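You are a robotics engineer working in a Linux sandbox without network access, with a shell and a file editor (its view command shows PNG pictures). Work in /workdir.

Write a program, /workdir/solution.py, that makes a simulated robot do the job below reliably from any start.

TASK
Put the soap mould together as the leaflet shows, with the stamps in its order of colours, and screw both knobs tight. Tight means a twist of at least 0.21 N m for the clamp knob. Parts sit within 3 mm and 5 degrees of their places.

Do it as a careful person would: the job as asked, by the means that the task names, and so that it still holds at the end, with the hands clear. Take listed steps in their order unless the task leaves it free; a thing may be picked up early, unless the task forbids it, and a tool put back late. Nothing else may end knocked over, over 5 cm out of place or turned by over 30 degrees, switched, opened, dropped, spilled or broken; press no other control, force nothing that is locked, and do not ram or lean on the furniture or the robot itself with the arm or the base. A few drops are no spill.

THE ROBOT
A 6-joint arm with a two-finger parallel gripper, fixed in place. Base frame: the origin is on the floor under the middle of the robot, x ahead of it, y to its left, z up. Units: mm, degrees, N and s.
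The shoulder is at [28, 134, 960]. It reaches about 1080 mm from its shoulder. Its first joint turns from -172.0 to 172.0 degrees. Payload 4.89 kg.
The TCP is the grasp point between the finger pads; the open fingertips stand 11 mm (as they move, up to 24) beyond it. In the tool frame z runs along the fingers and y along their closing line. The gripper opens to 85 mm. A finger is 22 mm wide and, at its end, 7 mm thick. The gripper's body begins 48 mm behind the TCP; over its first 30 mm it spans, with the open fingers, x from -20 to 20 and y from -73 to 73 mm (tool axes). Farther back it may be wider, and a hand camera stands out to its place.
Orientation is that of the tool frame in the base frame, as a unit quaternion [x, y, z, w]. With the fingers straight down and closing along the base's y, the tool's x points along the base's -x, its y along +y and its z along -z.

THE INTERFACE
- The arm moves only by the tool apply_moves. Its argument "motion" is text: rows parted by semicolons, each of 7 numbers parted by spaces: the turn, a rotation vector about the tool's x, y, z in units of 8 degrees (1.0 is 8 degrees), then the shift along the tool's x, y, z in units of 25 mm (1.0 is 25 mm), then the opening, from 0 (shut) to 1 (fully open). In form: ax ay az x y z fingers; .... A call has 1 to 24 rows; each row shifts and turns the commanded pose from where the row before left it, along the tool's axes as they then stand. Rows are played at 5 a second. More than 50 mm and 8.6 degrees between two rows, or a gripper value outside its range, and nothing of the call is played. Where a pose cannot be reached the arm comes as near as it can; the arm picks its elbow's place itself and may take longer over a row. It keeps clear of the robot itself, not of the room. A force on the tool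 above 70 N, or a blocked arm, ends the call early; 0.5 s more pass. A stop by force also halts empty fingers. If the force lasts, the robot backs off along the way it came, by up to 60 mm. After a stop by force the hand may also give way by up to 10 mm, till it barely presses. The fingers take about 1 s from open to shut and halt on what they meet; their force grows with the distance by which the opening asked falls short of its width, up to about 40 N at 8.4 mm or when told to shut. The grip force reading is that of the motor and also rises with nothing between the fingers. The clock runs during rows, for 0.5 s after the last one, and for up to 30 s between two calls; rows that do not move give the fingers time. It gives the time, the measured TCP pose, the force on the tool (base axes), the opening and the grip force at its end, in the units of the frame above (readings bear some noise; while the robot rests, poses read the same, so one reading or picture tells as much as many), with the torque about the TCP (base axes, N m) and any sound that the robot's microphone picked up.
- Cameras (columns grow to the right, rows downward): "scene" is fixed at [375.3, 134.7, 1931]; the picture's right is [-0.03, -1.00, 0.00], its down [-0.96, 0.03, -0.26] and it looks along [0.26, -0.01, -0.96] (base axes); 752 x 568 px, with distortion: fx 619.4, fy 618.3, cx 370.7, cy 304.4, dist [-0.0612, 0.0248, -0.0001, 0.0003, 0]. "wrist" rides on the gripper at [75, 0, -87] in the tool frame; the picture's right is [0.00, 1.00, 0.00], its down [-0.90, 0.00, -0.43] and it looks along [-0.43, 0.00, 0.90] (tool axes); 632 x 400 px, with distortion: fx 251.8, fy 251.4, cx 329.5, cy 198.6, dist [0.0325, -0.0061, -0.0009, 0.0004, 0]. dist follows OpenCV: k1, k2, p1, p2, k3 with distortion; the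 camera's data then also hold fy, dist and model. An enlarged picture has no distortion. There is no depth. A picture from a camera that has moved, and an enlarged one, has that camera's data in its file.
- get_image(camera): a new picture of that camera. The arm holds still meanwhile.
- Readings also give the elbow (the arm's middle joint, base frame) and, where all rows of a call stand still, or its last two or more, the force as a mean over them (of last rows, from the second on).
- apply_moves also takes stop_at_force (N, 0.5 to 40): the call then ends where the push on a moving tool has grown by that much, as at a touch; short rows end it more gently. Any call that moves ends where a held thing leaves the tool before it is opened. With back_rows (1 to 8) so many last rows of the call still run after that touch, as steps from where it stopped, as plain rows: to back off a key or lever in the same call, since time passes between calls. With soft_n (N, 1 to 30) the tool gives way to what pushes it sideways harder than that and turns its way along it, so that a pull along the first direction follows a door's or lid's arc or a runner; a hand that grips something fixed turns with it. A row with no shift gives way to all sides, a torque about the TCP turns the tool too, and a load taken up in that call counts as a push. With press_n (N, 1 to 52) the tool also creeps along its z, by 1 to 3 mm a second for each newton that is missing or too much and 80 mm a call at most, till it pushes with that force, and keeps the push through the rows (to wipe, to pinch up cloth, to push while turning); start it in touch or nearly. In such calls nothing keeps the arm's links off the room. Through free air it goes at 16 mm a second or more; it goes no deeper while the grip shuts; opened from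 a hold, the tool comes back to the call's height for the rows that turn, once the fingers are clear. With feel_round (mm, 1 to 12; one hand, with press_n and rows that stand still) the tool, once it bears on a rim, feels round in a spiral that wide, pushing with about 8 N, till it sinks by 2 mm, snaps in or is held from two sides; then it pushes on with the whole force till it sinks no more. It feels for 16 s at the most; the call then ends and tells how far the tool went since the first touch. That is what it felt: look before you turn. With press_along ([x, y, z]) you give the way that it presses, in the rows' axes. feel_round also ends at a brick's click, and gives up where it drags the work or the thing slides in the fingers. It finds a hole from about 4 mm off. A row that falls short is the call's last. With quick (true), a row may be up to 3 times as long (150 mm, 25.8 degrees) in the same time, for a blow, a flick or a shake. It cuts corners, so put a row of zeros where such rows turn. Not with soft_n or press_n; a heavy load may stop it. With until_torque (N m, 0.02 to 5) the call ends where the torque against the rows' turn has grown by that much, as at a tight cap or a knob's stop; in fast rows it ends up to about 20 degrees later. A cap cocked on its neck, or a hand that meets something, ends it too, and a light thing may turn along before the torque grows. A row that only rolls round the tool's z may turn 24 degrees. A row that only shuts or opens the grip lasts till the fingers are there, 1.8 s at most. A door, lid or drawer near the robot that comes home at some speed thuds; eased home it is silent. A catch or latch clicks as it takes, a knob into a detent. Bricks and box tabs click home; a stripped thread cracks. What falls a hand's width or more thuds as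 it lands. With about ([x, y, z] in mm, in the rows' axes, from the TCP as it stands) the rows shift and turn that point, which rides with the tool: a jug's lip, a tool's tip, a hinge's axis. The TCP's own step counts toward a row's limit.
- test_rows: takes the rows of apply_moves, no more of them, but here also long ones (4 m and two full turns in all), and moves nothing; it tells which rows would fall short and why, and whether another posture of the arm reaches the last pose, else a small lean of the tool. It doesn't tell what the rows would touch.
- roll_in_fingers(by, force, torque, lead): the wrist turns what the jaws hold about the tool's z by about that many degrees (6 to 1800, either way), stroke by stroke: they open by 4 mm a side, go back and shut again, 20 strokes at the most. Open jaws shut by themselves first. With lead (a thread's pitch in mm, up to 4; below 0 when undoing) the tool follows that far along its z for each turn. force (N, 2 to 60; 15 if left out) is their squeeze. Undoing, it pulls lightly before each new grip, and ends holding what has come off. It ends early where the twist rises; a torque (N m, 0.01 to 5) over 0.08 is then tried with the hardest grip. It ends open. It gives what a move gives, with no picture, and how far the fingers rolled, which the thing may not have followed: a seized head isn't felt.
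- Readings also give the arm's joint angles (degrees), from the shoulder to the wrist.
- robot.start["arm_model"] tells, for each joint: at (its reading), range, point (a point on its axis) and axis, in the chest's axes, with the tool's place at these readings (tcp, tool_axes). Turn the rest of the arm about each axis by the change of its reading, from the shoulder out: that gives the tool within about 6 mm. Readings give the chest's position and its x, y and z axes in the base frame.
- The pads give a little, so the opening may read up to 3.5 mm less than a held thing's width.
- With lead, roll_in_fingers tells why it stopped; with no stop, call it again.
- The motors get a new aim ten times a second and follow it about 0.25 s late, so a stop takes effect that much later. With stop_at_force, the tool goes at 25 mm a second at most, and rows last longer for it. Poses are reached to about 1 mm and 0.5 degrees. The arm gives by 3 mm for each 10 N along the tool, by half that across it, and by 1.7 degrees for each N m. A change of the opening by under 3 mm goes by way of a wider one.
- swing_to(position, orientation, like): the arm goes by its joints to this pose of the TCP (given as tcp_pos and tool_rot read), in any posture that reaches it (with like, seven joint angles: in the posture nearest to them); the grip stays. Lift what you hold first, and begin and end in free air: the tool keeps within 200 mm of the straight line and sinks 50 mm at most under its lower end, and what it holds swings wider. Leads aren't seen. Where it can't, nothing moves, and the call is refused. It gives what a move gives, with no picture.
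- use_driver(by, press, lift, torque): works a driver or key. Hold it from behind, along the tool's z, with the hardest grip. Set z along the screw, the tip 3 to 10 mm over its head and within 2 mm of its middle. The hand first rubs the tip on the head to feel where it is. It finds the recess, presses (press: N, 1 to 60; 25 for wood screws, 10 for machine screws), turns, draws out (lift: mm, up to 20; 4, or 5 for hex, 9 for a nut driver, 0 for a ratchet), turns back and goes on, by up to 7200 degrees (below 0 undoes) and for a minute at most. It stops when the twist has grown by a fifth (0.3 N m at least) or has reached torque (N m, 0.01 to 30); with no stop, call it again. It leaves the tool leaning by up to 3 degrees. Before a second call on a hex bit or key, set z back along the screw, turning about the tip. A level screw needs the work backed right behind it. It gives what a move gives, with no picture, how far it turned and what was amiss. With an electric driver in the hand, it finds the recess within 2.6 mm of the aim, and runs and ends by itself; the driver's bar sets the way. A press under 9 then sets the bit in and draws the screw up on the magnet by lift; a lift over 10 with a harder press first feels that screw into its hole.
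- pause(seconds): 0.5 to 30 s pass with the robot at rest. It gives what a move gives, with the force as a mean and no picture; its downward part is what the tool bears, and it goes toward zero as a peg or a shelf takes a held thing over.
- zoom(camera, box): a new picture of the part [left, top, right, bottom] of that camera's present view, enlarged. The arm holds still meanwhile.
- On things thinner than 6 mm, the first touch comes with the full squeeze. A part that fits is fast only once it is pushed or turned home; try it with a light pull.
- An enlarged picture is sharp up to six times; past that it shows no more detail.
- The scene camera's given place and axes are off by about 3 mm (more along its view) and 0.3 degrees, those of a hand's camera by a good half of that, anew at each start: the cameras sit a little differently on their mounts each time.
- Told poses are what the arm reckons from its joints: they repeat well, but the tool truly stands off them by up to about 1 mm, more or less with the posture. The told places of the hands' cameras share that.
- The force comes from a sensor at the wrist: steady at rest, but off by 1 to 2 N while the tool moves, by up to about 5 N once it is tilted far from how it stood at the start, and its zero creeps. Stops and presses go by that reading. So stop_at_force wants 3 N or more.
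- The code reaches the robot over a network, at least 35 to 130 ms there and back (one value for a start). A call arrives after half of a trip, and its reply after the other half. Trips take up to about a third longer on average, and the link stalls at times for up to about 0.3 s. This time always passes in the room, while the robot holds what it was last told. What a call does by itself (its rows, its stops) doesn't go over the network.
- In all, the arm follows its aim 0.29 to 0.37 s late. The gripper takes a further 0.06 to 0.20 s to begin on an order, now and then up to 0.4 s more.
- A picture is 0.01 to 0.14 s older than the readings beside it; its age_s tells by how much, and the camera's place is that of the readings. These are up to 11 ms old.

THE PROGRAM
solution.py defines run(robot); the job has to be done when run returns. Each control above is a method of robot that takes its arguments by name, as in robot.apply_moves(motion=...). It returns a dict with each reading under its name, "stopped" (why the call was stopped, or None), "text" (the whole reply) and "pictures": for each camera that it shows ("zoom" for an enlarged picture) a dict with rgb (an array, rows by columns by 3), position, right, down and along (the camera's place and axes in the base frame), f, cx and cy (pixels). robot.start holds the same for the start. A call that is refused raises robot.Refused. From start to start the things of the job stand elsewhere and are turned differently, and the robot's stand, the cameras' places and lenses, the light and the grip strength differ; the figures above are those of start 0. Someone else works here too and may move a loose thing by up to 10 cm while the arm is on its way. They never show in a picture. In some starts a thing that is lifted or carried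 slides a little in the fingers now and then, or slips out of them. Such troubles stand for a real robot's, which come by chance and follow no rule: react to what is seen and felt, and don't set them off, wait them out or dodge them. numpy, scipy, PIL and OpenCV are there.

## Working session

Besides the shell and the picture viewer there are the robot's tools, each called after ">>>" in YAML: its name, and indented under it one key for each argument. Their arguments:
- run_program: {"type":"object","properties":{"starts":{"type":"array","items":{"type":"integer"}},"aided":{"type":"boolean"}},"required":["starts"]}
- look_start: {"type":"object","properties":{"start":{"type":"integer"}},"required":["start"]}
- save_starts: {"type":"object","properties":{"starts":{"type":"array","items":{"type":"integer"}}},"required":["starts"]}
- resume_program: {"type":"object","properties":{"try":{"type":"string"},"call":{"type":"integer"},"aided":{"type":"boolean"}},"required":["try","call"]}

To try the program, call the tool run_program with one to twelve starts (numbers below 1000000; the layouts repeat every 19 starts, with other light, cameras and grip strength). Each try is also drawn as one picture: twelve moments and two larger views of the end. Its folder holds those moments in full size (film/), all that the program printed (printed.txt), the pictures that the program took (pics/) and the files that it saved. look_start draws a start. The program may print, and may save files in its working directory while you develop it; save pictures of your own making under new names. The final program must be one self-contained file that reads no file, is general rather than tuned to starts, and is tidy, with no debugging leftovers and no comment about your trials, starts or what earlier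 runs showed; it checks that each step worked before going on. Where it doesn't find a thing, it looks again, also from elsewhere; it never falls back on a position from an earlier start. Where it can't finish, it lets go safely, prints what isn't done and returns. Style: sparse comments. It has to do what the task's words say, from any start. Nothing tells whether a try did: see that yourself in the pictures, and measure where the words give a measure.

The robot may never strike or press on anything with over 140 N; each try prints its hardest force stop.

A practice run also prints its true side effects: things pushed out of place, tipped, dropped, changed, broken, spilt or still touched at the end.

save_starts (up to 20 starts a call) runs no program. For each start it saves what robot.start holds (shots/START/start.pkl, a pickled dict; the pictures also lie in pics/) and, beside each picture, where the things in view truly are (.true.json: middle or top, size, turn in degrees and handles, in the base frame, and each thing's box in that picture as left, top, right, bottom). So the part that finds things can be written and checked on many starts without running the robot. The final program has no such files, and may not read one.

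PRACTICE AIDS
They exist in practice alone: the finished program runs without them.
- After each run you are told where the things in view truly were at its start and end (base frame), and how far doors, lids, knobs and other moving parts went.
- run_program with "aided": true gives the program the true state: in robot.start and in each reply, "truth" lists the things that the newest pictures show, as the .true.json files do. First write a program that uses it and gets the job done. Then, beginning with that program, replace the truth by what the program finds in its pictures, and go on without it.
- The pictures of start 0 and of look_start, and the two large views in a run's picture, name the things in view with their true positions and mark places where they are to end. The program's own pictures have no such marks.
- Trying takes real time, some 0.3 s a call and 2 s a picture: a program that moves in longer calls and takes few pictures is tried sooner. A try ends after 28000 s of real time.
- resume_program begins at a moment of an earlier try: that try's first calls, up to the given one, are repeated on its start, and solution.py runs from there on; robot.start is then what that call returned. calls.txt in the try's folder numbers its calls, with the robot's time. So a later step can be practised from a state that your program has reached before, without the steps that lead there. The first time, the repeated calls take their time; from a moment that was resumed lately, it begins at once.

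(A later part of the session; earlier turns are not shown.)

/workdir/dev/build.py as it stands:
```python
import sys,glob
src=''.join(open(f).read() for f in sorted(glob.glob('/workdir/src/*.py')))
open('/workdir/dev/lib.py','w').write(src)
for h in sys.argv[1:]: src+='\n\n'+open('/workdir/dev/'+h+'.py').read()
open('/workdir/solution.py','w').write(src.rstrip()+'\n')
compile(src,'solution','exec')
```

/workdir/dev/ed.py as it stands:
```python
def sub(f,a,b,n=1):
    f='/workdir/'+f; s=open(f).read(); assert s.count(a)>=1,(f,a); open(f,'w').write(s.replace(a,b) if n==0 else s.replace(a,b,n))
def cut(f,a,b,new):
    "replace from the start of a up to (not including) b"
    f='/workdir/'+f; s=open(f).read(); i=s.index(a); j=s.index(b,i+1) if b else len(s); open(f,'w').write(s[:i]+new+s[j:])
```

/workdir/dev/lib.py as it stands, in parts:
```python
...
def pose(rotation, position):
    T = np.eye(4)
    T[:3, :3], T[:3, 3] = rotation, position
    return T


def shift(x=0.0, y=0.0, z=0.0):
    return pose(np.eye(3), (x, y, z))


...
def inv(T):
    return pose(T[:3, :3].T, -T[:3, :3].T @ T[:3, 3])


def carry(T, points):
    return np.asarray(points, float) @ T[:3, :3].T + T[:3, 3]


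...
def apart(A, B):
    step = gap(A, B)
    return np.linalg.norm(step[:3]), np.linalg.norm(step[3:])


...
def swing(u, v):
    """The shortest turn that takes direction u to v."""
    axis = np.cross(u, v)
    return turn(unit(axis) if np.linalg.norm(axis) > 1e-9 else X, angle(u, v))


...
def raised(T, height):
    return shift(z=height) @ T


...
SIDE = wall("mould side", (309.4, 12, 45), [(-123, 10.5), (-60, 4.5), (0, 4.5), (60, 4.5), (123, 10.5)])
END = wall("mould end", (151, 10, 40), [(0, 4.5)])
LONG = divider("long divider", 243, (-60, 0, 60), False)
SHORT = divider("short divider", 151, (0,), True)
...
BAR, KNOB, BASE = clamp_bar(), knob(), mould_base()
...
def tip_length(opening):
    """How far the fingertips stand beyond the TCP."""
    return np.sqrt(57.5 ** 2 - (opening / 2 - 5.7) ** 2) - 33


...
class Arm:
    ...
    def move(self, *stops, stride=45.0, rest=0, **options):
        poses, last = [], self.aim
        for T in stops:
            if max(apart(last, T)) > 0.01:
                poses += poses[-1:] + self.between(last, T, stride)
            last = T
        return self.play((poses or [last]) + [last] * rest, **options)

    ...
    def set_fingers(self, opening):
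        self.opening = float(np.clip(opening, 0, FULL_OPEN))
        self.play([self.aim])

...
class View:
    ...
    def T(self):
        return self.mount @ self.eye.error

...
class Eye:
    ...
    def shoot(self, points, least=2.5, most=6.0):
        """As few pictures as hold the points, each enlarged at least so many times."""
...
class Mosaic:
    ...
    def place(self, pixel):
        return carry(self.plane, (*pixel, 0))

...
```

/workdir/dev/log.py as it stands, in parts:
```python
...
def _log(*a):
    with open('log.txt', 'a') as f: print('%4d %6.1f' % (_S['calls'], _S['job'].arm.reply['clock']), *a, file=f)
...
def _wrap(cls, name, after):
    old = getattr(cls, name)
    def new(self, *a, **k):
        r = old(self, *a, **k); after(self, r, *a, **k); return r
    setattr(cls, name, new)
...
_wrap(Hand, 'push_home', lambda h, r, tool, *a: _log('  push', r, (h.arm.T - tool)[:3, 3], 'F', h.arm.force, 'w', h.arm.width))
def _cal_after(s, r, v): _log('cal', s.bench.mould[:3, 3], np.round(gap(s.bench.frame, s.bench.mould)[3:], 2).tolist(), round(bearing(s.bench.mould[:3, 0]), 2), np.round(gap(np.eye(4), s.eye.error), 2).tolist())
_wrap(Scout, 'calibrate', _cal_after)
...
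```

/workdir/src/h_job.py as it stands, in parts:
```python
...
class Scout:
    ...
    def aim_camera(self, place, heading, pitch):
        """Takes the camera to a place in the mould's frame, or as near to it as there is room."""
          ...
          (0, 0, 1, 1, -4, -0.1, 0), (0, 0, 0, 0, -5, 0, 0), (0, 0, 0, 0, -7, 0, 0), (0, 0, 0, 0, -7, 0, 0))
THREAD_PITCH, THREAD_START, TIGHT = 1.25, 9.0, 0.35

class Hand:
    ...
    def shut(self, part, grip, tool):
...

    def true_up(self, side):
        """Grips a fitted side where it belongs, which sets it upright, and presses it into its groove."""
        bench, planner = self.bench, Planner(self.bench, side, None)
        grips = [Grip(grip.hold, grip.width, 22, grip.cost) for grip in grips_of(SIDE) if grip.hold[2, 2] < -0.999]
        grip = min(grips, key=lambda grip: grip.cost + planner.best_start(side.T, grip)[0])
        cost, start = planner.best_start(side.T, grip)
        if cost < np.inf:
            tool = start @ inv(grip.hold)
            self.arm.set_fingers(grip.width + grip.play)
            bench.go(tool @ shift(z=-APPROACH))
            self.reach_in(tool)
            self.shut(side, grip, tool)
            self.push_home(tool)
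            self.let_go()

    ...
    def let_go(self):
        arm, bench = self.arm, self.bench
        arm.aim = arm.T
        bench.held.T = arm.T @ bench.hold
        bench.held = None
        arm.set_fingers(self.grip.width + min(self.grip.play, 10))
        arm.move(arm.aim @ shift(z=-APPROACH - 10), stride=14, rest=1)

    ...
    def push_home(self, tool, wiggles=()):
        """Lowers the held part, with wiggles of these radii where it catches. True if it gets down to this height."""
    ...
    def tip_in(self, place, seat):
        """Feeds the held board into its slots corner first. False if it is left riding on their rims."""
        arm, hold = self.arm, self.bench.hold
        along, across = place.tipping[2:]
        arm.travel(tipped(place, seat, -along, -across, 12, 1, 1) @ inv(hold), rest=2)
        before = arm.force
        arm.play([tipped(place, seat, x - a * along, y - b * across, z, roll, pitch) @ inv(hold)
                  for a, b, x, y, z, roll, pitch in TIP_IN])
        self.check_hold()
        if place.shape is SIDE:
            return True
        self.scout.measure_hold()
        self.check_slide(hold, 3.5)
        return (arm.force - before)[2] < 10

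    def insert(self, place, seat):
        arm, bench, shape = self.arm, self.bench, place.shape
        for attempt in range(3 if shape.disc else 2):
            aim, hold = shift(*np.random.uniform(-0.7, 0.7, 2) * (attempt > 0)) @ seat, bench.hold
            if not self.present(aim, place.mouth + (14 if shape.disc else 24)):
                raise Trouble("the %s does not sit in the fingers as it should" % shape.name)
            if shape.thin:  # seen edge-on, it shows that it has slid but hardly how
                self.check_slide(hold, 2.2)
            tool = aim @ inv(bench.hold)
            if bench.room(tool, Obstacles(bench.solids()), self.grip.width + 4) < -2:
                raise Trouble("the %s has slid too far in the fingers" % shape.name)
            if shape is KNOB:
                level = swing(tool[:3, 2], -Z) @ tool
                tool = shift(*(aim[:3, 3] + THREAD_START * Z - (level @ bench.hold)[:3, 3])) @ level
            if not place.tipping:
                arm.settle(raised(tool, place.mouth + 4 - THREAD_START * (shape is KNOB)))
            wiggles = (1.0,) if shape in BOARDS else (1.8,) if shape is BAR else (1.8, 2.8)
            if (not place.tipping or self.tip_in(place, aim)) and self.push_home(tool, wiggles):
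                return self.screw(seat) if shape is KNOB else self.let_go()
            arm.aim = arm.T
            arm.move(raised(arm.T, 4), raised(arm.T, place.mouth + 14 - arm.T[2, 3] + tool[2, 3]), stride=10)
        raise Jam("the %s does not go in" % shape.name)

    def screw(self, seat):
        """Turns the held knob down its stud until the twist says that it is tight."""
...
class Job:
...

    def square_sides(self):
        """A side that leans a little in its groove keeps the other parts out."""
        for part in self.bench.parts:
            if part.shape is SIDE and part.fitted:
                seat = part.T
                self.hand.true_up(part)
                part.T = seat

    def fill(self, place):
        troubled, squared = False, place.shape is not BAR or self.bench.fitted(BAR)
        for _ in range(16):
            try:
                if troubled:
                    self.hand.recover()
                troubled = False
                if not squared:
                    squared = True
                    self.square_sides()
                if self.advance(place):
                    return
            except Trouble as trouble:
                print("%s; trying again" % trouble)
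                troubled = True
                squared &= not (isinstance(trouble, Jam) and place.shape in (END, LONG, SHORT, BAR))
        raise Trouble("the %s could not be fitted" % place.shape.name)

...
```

View /workdir/v/s.png

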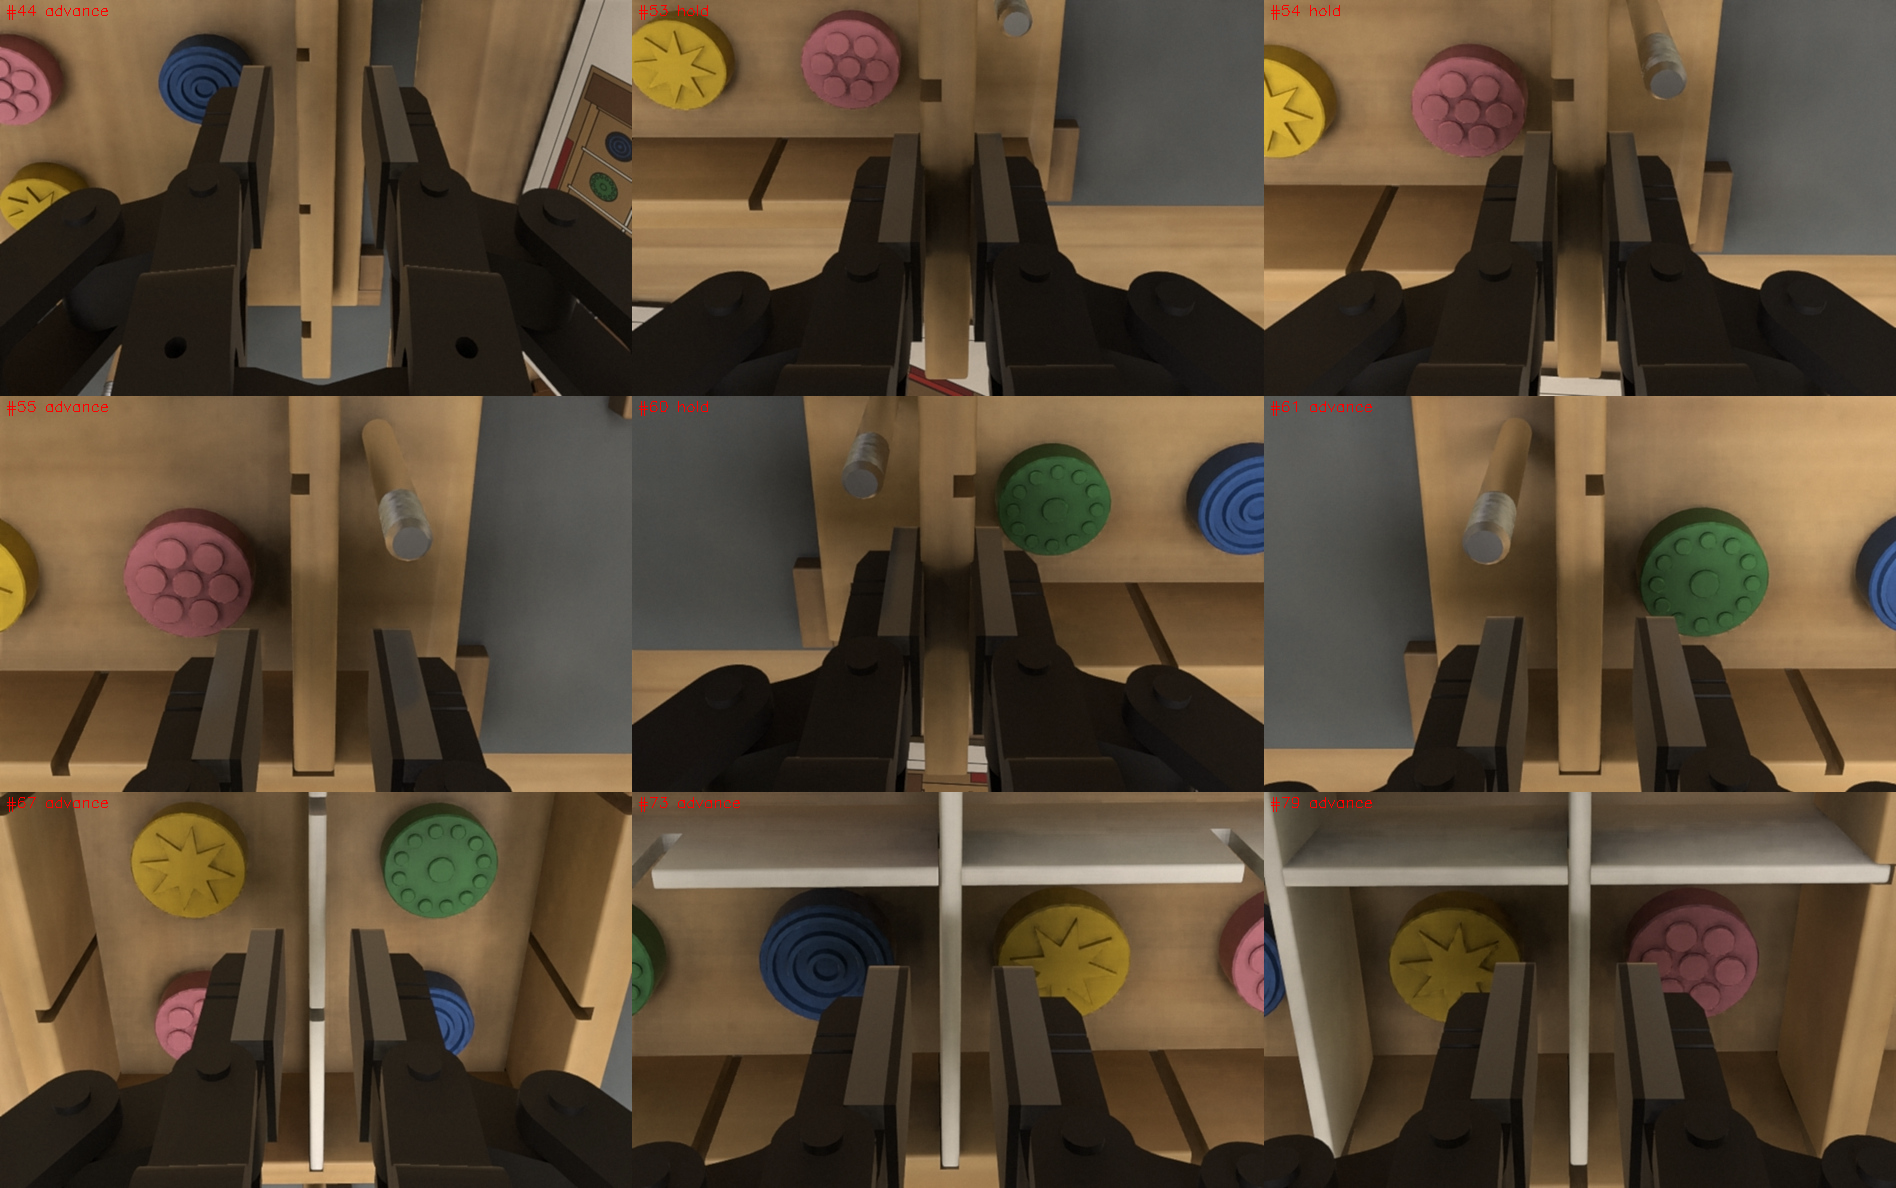

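```bash
cd /workdir
cat > /tmp/e5.py <<'E'
import sys; sys.path.insert(0,'/workdir/dev')
from ed import *
sub('src/h_job.py','''THREAD_PITCH, THREAD_START''','''DROP_HEIGHT, GROOVE_NUDGE = 11.0, 1.5
THREAD_PITCH, THREAD_START''')
sub('src/h_job.py','''    def true_up(self, side):
        """Grips a fitted side where it belongs, which sets it upright, and presses it into its groove."""
''','''    def true_up(self, side, inward):
        """Grips a fitted side where it belongs, which sets it upright, and presses it to one wall of its groove."""
''')
sub('src/h_job.py','''            self.shut(side, grip, tool)
''','''            self.shut(side, grip, tool)
            self.arm.move(shift(*GROOVE_NUDGE * (1 if inward else -1) * start[:3, 1]) @ tool)
''')
sub('src/h_job.py','''        if place.shape is SIDE:
            return True
''','''        if place.shape is SIDE:
            return arm.move(shift(*-GROOVE_NUDGE * seat[:3, 1]) @ arm.aim)
''')
sub('src/h_job.py','''    def insert(self, place, seat):
''','''    def drop_in(self, seat):
        """Lets a board fall the last bit, as pushing it from the fingers could lever a side; then presses on it."""
        arm, part = self.arm, self.bench.held
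        self.let_go()
        opening, top = arm.opening, seat[2, 3] + part.shape.size[2] / 2 + tip_length(0)
        tool = pose((swing(arm.T[:3, 2], -Z) @ arm.T)[:3, :3], (*(seat @ inv(self.bench.hold))[:2, 3], top))
        arm.set_fingers(0)
        arm.move(raised(tool, DROP_HEIGHT + 2))
        arm.move(raised(tool, -2), stride=4, stop_at_force=8, rest=2)
        part.T = raised(seat, arm.T[2, 3] - top)
        arm.aim = arm.T
        arm.move(raised(tool, 26))
        arm.set_fingers(opening)

    def insert(self, place, seat):
''')
sub('src/h_job.py','''            if (not place.tipping or self.tip_in(place, aim)) and self.push_home(tool, wiggles):
                return self.screw(seat) if shape is KNOB else self.let_go()
''','''            falls = shape in (END, LONG, SHORT)
            if (not place.tipping or self.tip_in(place, aim)) and self.push_home(raised(tool, DROP_HEIGHT * falls), wiggles):
                return self.screw(seat) if shape is KNOB else self.drop_in(seat) if falls else self.let_go()
''')
sub('src/h_job.py','def square_sides(self):','def square_sides(self, inward):')
sub('src/h_job.py','self.hand.true_up(part)','self.hand.true_up(part, inward)')
sub('src/h_job.py','self.square_sides()','self.square_sides(place.shape is BAR)')
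sub('dev/log.py','''def _cal_after''','''_wrap(Hand, 'drop_in', lambda h, r, seat: _log('  drop', np.array([p.T[2, 3] - seat[2, 3] for p in h.bench.parts if apart(p.T, seat)[0] < 15 and max(apart(p.T, seat)[1:]) < 1])))
def _cal_after''')
E
python /tmp/e5.py
cat > dev/x1.py <<'E'
_sq = Job.square_sides
def _look(job, tag):
    b = job.bench
    job.scout.aim_camera((0, 0, 330), 180, 20)
    v = job.scout.eye.shoot(carry(b.mould, [(x, y, 40) for x in (-100, 100) for y in (-160, 160)]), 1)
    cv2.imwrite('look_%s.png' % tag, v[0].rgb[..., ::-1])
def _sq2(job, *a):
    _look(job, 'before'); _sq(job, *a); _look(job, 'after')
Job.square_sides = _sq2
E
python dev/build.py log r x1
```

```text
(no output)
```

>>> resume_program:
  try: "022_start75"
  call: 495

```text
start 75: the program ran to its end; ended at 839 s after 123 calls; force stops 0; side effects: none; picture: runs/024_start75/film.png
truly, at the start (base frame, mm): mould side middle [617.0, 175.0, 771.0], turned -90.0 degrees; mould end middle [705.0, 390.0, 769.0], turned 0.0 degrees; clamp bar middle [902.0, -134.0, 755.0], turned 106.0 degrees; mould side middle [565.0, 175.0, 771.0], turned -90.0 degrees; mould end middle [705.0, 434.0, 769.0], turned 0.0 degrees; clamp bar middle [695.0, -313.0, 755.0], turned 25.0 degrees; long divider middle [705.0, 477.0, 769.0], turned 0.0 degrees; short divider middle [705.0, 516.0, 769.0], turned 0.0 degrees; short divider middle [705.0, 555.0, 769.0], turned 0.0 degrees; short divider middle [705.0, 594.0, 769.0], turned 0.0 degrees; flower stamp middle [764.0, -52.0, 755.0], turned -8.0 degrees; star stamp middle [548.0, -279.0, 754.0], turned -159.0 degrees; ring stamp middle [693.0, -174.0, 755.0], turned 71.0 degrees; pearl stamp middle [821.0, -261.0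, 755.0], turned -77.0 degrees; ring stamp middle [829.0, -31.0, 755.0], turned -133.0 degrees; pearl stamp middle [689.0, -105.0, 755.0], turned 105.0 degrees
truly, at the end (base frame, mm): mould side middle [844.0, 176.0, 785.0], turned 90.0 degrees; mould end middle [765.0, 299.0, 787.0], turned -180.0 degrees; clamp bar middle [766.0, 314.0, 809.0], turned 90.0 degrees; mould side middle [688.0, 175.0, 784.0], turned -90.0 degrees; mould end middle [766.0, 52.0, 787.0], turned 0.0 degrees; clamp bar middle [766.0, 36.0, 809.0], turned 90.0 degrees; long divider middle [765.0, 175.0, 787.0], turned 90.0 degrees; short divider middle [766.0, 176.0, 787.0], turned 0.0 degrees; short divider middle [765.0, 236.0, 787.0], turned 0.0 degrees; short divider middle [766.0, 116.0, 787.0], turned 0.0 degrees; flower stamp middle [802.0, 265.0, 773.0], turned 22.0 degrees; star stamp middle [729.0, 85.0, 773.0], turned -80.0 degrees; ring stamp middle [728.0, 265.0, 773.0], turned 117.0 degrees; pearl stamp middle [728.0, 205.0, 773.0], turned -47.0 degrees; ring stamp middle [802.0, 145.0, 773.0], turned -178.0 degrees; pearl stamp middle [803.0, 85.0, 773.0], turned 121.0 degrees
a clamp bar is not where it was; trying again
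a clamp bar is not where it was; trying again
The mould is together and both knobs are tight.
```

```bash
cd /workdir; ls; wc -l src/*; cat dev/log.py; cat dev/build.py
```

```text
dev
pics
py
runs
shots
solution.py
src
start0
v
  160 src/a_geometry.py
  177 src/b_kit.py
  145 src/c_arm.py
  249 src/d_vision.py
  127 src/e_bench.py
  305 src/f_find.py
  240 src/g_plan.py
  464 src/h_job.py
 1867 total
import pickle, os, time as _t, traceback
np.set_printoptions(precision=1, suppress=True, linewidth=200)
_S = {'n': 0, 'calls': 0}
def _log(*a):
    with open('log.txt', 'a') as f: print('%4d %6.1f' % (_S['calls'], _S['job'].arm.reply['clock']), *a, file=f)
def _p6(T):
    L = inv(_S['job'].bench.frame) @ T
    return np.r_[L[:3, 3], Rotation.from_matrix(L[:3, :3]).as_euler('xyz', degrees=True)]
def _keep(tag, sg, T0, T):
    _S['n'] += 1; eye = _S['job'].scout.eye
    d = dict(tag=tag, shape=sg.shape.name, T0=T0, T=T, white=sg.white, error=eye.error, bias=eye.bias, solids=[(s.T, s.half, s.disc) for s in sg.solids],
             views=[dict(rgb=cv2.imencode('.jpg', v.rgb, [1, 97, cv2.IMWRITE_JPEG_SAMPLING_FACTOR, cv2.IMWRITE_JPEG_SAMPLING_FACTOR_444])[1], told=v.told, f=v.f, centre=v.centre, opening=v.opening) for v in sg.views])
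    with open('sights.pkl', 'ab') as f: pickle.dump(d, f)
    return _S['n'] - 1
def _wrap(cls, name, after):
    old = getattr(cls, name)
    def new(self, *a, **k):
        r = old(self, *a, **k); after(self, r, *a, **k); return r
    setattr(cls, name, new)
import sys as _sys
def _fit_after(sg, r, T, *a, **k):
    who = _sys._getframe(2).f_code.co_name
    if who in ('pick', 'measure_hold', 'advance', 'check_place'): _log('  %s#%d' % (who, _keep(who, sg, T, r[0])), gap(T, r[0]), '%.2f' % r[1])
def _rec_after(sg, r, T, *a):
    who = _sys._getframe(2).f_code.co_name
    if who == 'inspect': _log('  inspect#%d' % _keep(who, sg, T, r[0]), sg.shape.name, _p6(r[0]), gap(T, r[0])[:3], '%.2f' % r[1])
    elif _S['job'].left: _log('  stock#%d' % _keep(who, sg, T, r[0]), sg.shape.name, _p6(r[0]), '%.2f' % r[1])
_wrap(Sighting, 'fit', _fit_after); _wrap(Sighting, 'recognise', _rec_after)
def _held_after(sg, r, hold):
    tool = sg.views[0].tool; D = r[0] @ inv(hold); d = np.r_[r[0][:3, 3] - hold[:3, 3], gap(np.eye(4), D)[3:]]
    _log('  hold#%d' % _keep('hold', sg, tool @ hold, tool @ r[0]), d, '%.2f' % r[1], 'w', _S['job'].arm.width, 'SLID' * bool(np.abs(d).max() > 1.8))
_wrap(Sighting, 'held', _held_after)
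def _move_after(pl, m):
    if m is None: return _log('  plan none')
    _log('  plan', 'final' if m.final else 'stage', 'c%.1f' % m.cost, 'play', m.grip.play, 'tool', _p6(m.start @ inv(m.grip.hold)), '->', _p6(m.end @ inv(m.grip.hold)))
_wrap(Planner, 'next_move', _move_after)
_wrap(Hand, 'tip_in', lambda h, r, *a: _log('  tip', r, 'F', h.arm.force, 'M', np.round(h.arm.reply['moment'], 2).tolist()))
_wrap(Hand, 'push_home', lambda h, r, tool, *a: _log('  push', r, (h.arm.T - tool)[:3, 3], 'F', h.arm.force, 'w', h.arm.width))
_wrap(Hand, 'drop_in', lambda h, r, seat: _log('  drop', np.array([p.T[2, 3] - seat[2, 3] for p in h.bench.parts if apart(p.T, seat)[0] < 15 and max(apart(p.T, seat)[1:]) < 1])))
def _cal_after(s, r, v): _log('cal', s.bench.mould[:3, 3], np.round(gap(s.bench.frame, s.bench.mould)[3:], 2).tolist(), round(bearing(s.bench.mould[:3, 0]), 2), np.round(gap(np.eye(4), s.eye.error), 2).tolist())
_wrap(Scout, 'calibrate', _cal_after)
def _state():
    job = _S['job']; b = job.bench; e = job.scout.eye
    d = dict(mould=b.mould, leaflet=(b.leaflet.T, b.leaflet.half), parts=[(p.shape.name, p.T, p.fitted, p.tight) for p in b.parts], eye=(e.lens, e.size, e.error, e.bias, e.biases),
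             white=job.scout.white, order=job.scout.order, done=20 - len(job.left), opening=job.arm.opening, aim=job.arm.aim, origin=job.arm.origin)
    pickle.dump(d, open('state%02d.pkl' % d['done'], 'wb'))
_fill = Job.fill
def _fill2(job, place):
    _state(); _log('PLACE', 20 - len(job.left), place.shape.name); _fill(job, place)
Job.fill = _fill2
_init = Trouble.__init__
def _tr(self, *a): _init(self, *a); _log('TROUBLE', *a)
Trouble.__init__ = _tr
class _Robot:
    def __init__(s, r): s.r = r; s.start = r.start; s.Refused = r.Refused
    def __getattr__(s, name):
        def call(**k):
            r = getattr(s.r, name)(**k); _S['calls'] += 1
            odd = {q: v for q, v in r.items() if v and ('sound' in q or 'hear' in q or q == 'stopped' or 'reach' in q)}
            f = np.linalg.norm(r.get('contact_force', [0]))
            if odd or f > 15: _log('    ', name, odd, 'F', r.get('contact_force'), 'w', r.get('gripper_width'), r.get('gripper_force'), 'z', r.get('tcp_pos', [0, 0, 0])[2], *([r['text'].replace('\n', ' ')[-150:]] if name == 'roll_in_fingers' and odd else []))
            return r
        return call
_jinit = Job.__init__
def _ji(job, robot):
    if RESUME:
        d = pickle.load(open(RESUME, 'rb')); robot.start = dict(robot.start); robot.start['pictures'] = {'wrist': d['eye'][0]}
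        robot.start['arm_model'] = {'point': [d['origin'] - robot.start['chest position']]}
    _jinit(job, robot); _S['job'] = job
    if RESUME:
        SH = {s.name: s for s in KIT}; b = job.bench; e = job.scout.eye
        b.leaflet = Solid(*d['leaflet']); b.set_mould(d['mould']); e.lens, e.size, e.error, e.bias, e.biases = d['eye']
        for n, T, fitted, tight in d['parts']: p = Part(SH[n], T); p.fitted, p.tight = fitted, tight; b.parts.append(p)
        job.scout.white, job.scout.order, job.arm.opening, job.arm.aim = d['white'], d['order'], d['opening'], d['aim']
        Scout.first_look = lambda s: None
        globals()['places'] = lambda order, old=places: [old(order)[i] for i in (ONLY or range(d['done'], 20))]
    elif ONLY: globals()['places'] = lambda order, old=places: [old(order)[i] for i in ONLY]
Job.__init__ = _ji
_wrap(Hand, 'shut', lambda h, r, part, grip, tool: _log('  shut', part.shape.name, gap(tool, h.arm.T), 'F', h.arm.force, 'M', np.round(h.arm.reply['moment'], 2).tolist()) if part.fitted or tool[2, 2] > -0.9 else None)
RESUME = ONLY = None
_run = run
def run(robot):
    try: _run(_Robot(robot))
    except Exception: traceback.print_exc(limit=-4); _log(traceback.format_exc())
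import sys,glob
src=''.join(open(f).read() for f in sorted(glob.glob('/workdir/src/*.py')))
open('/workdir/dev/lib.py','w').write(src)
for h in sys.argv[1:]: src+='\n\n'+open('/workdir/dev/'+h+'.py').read()
open('/workdir/solution.py','w').write(src.rstrip()+'\n')
compile(src,'solution','exec')
```

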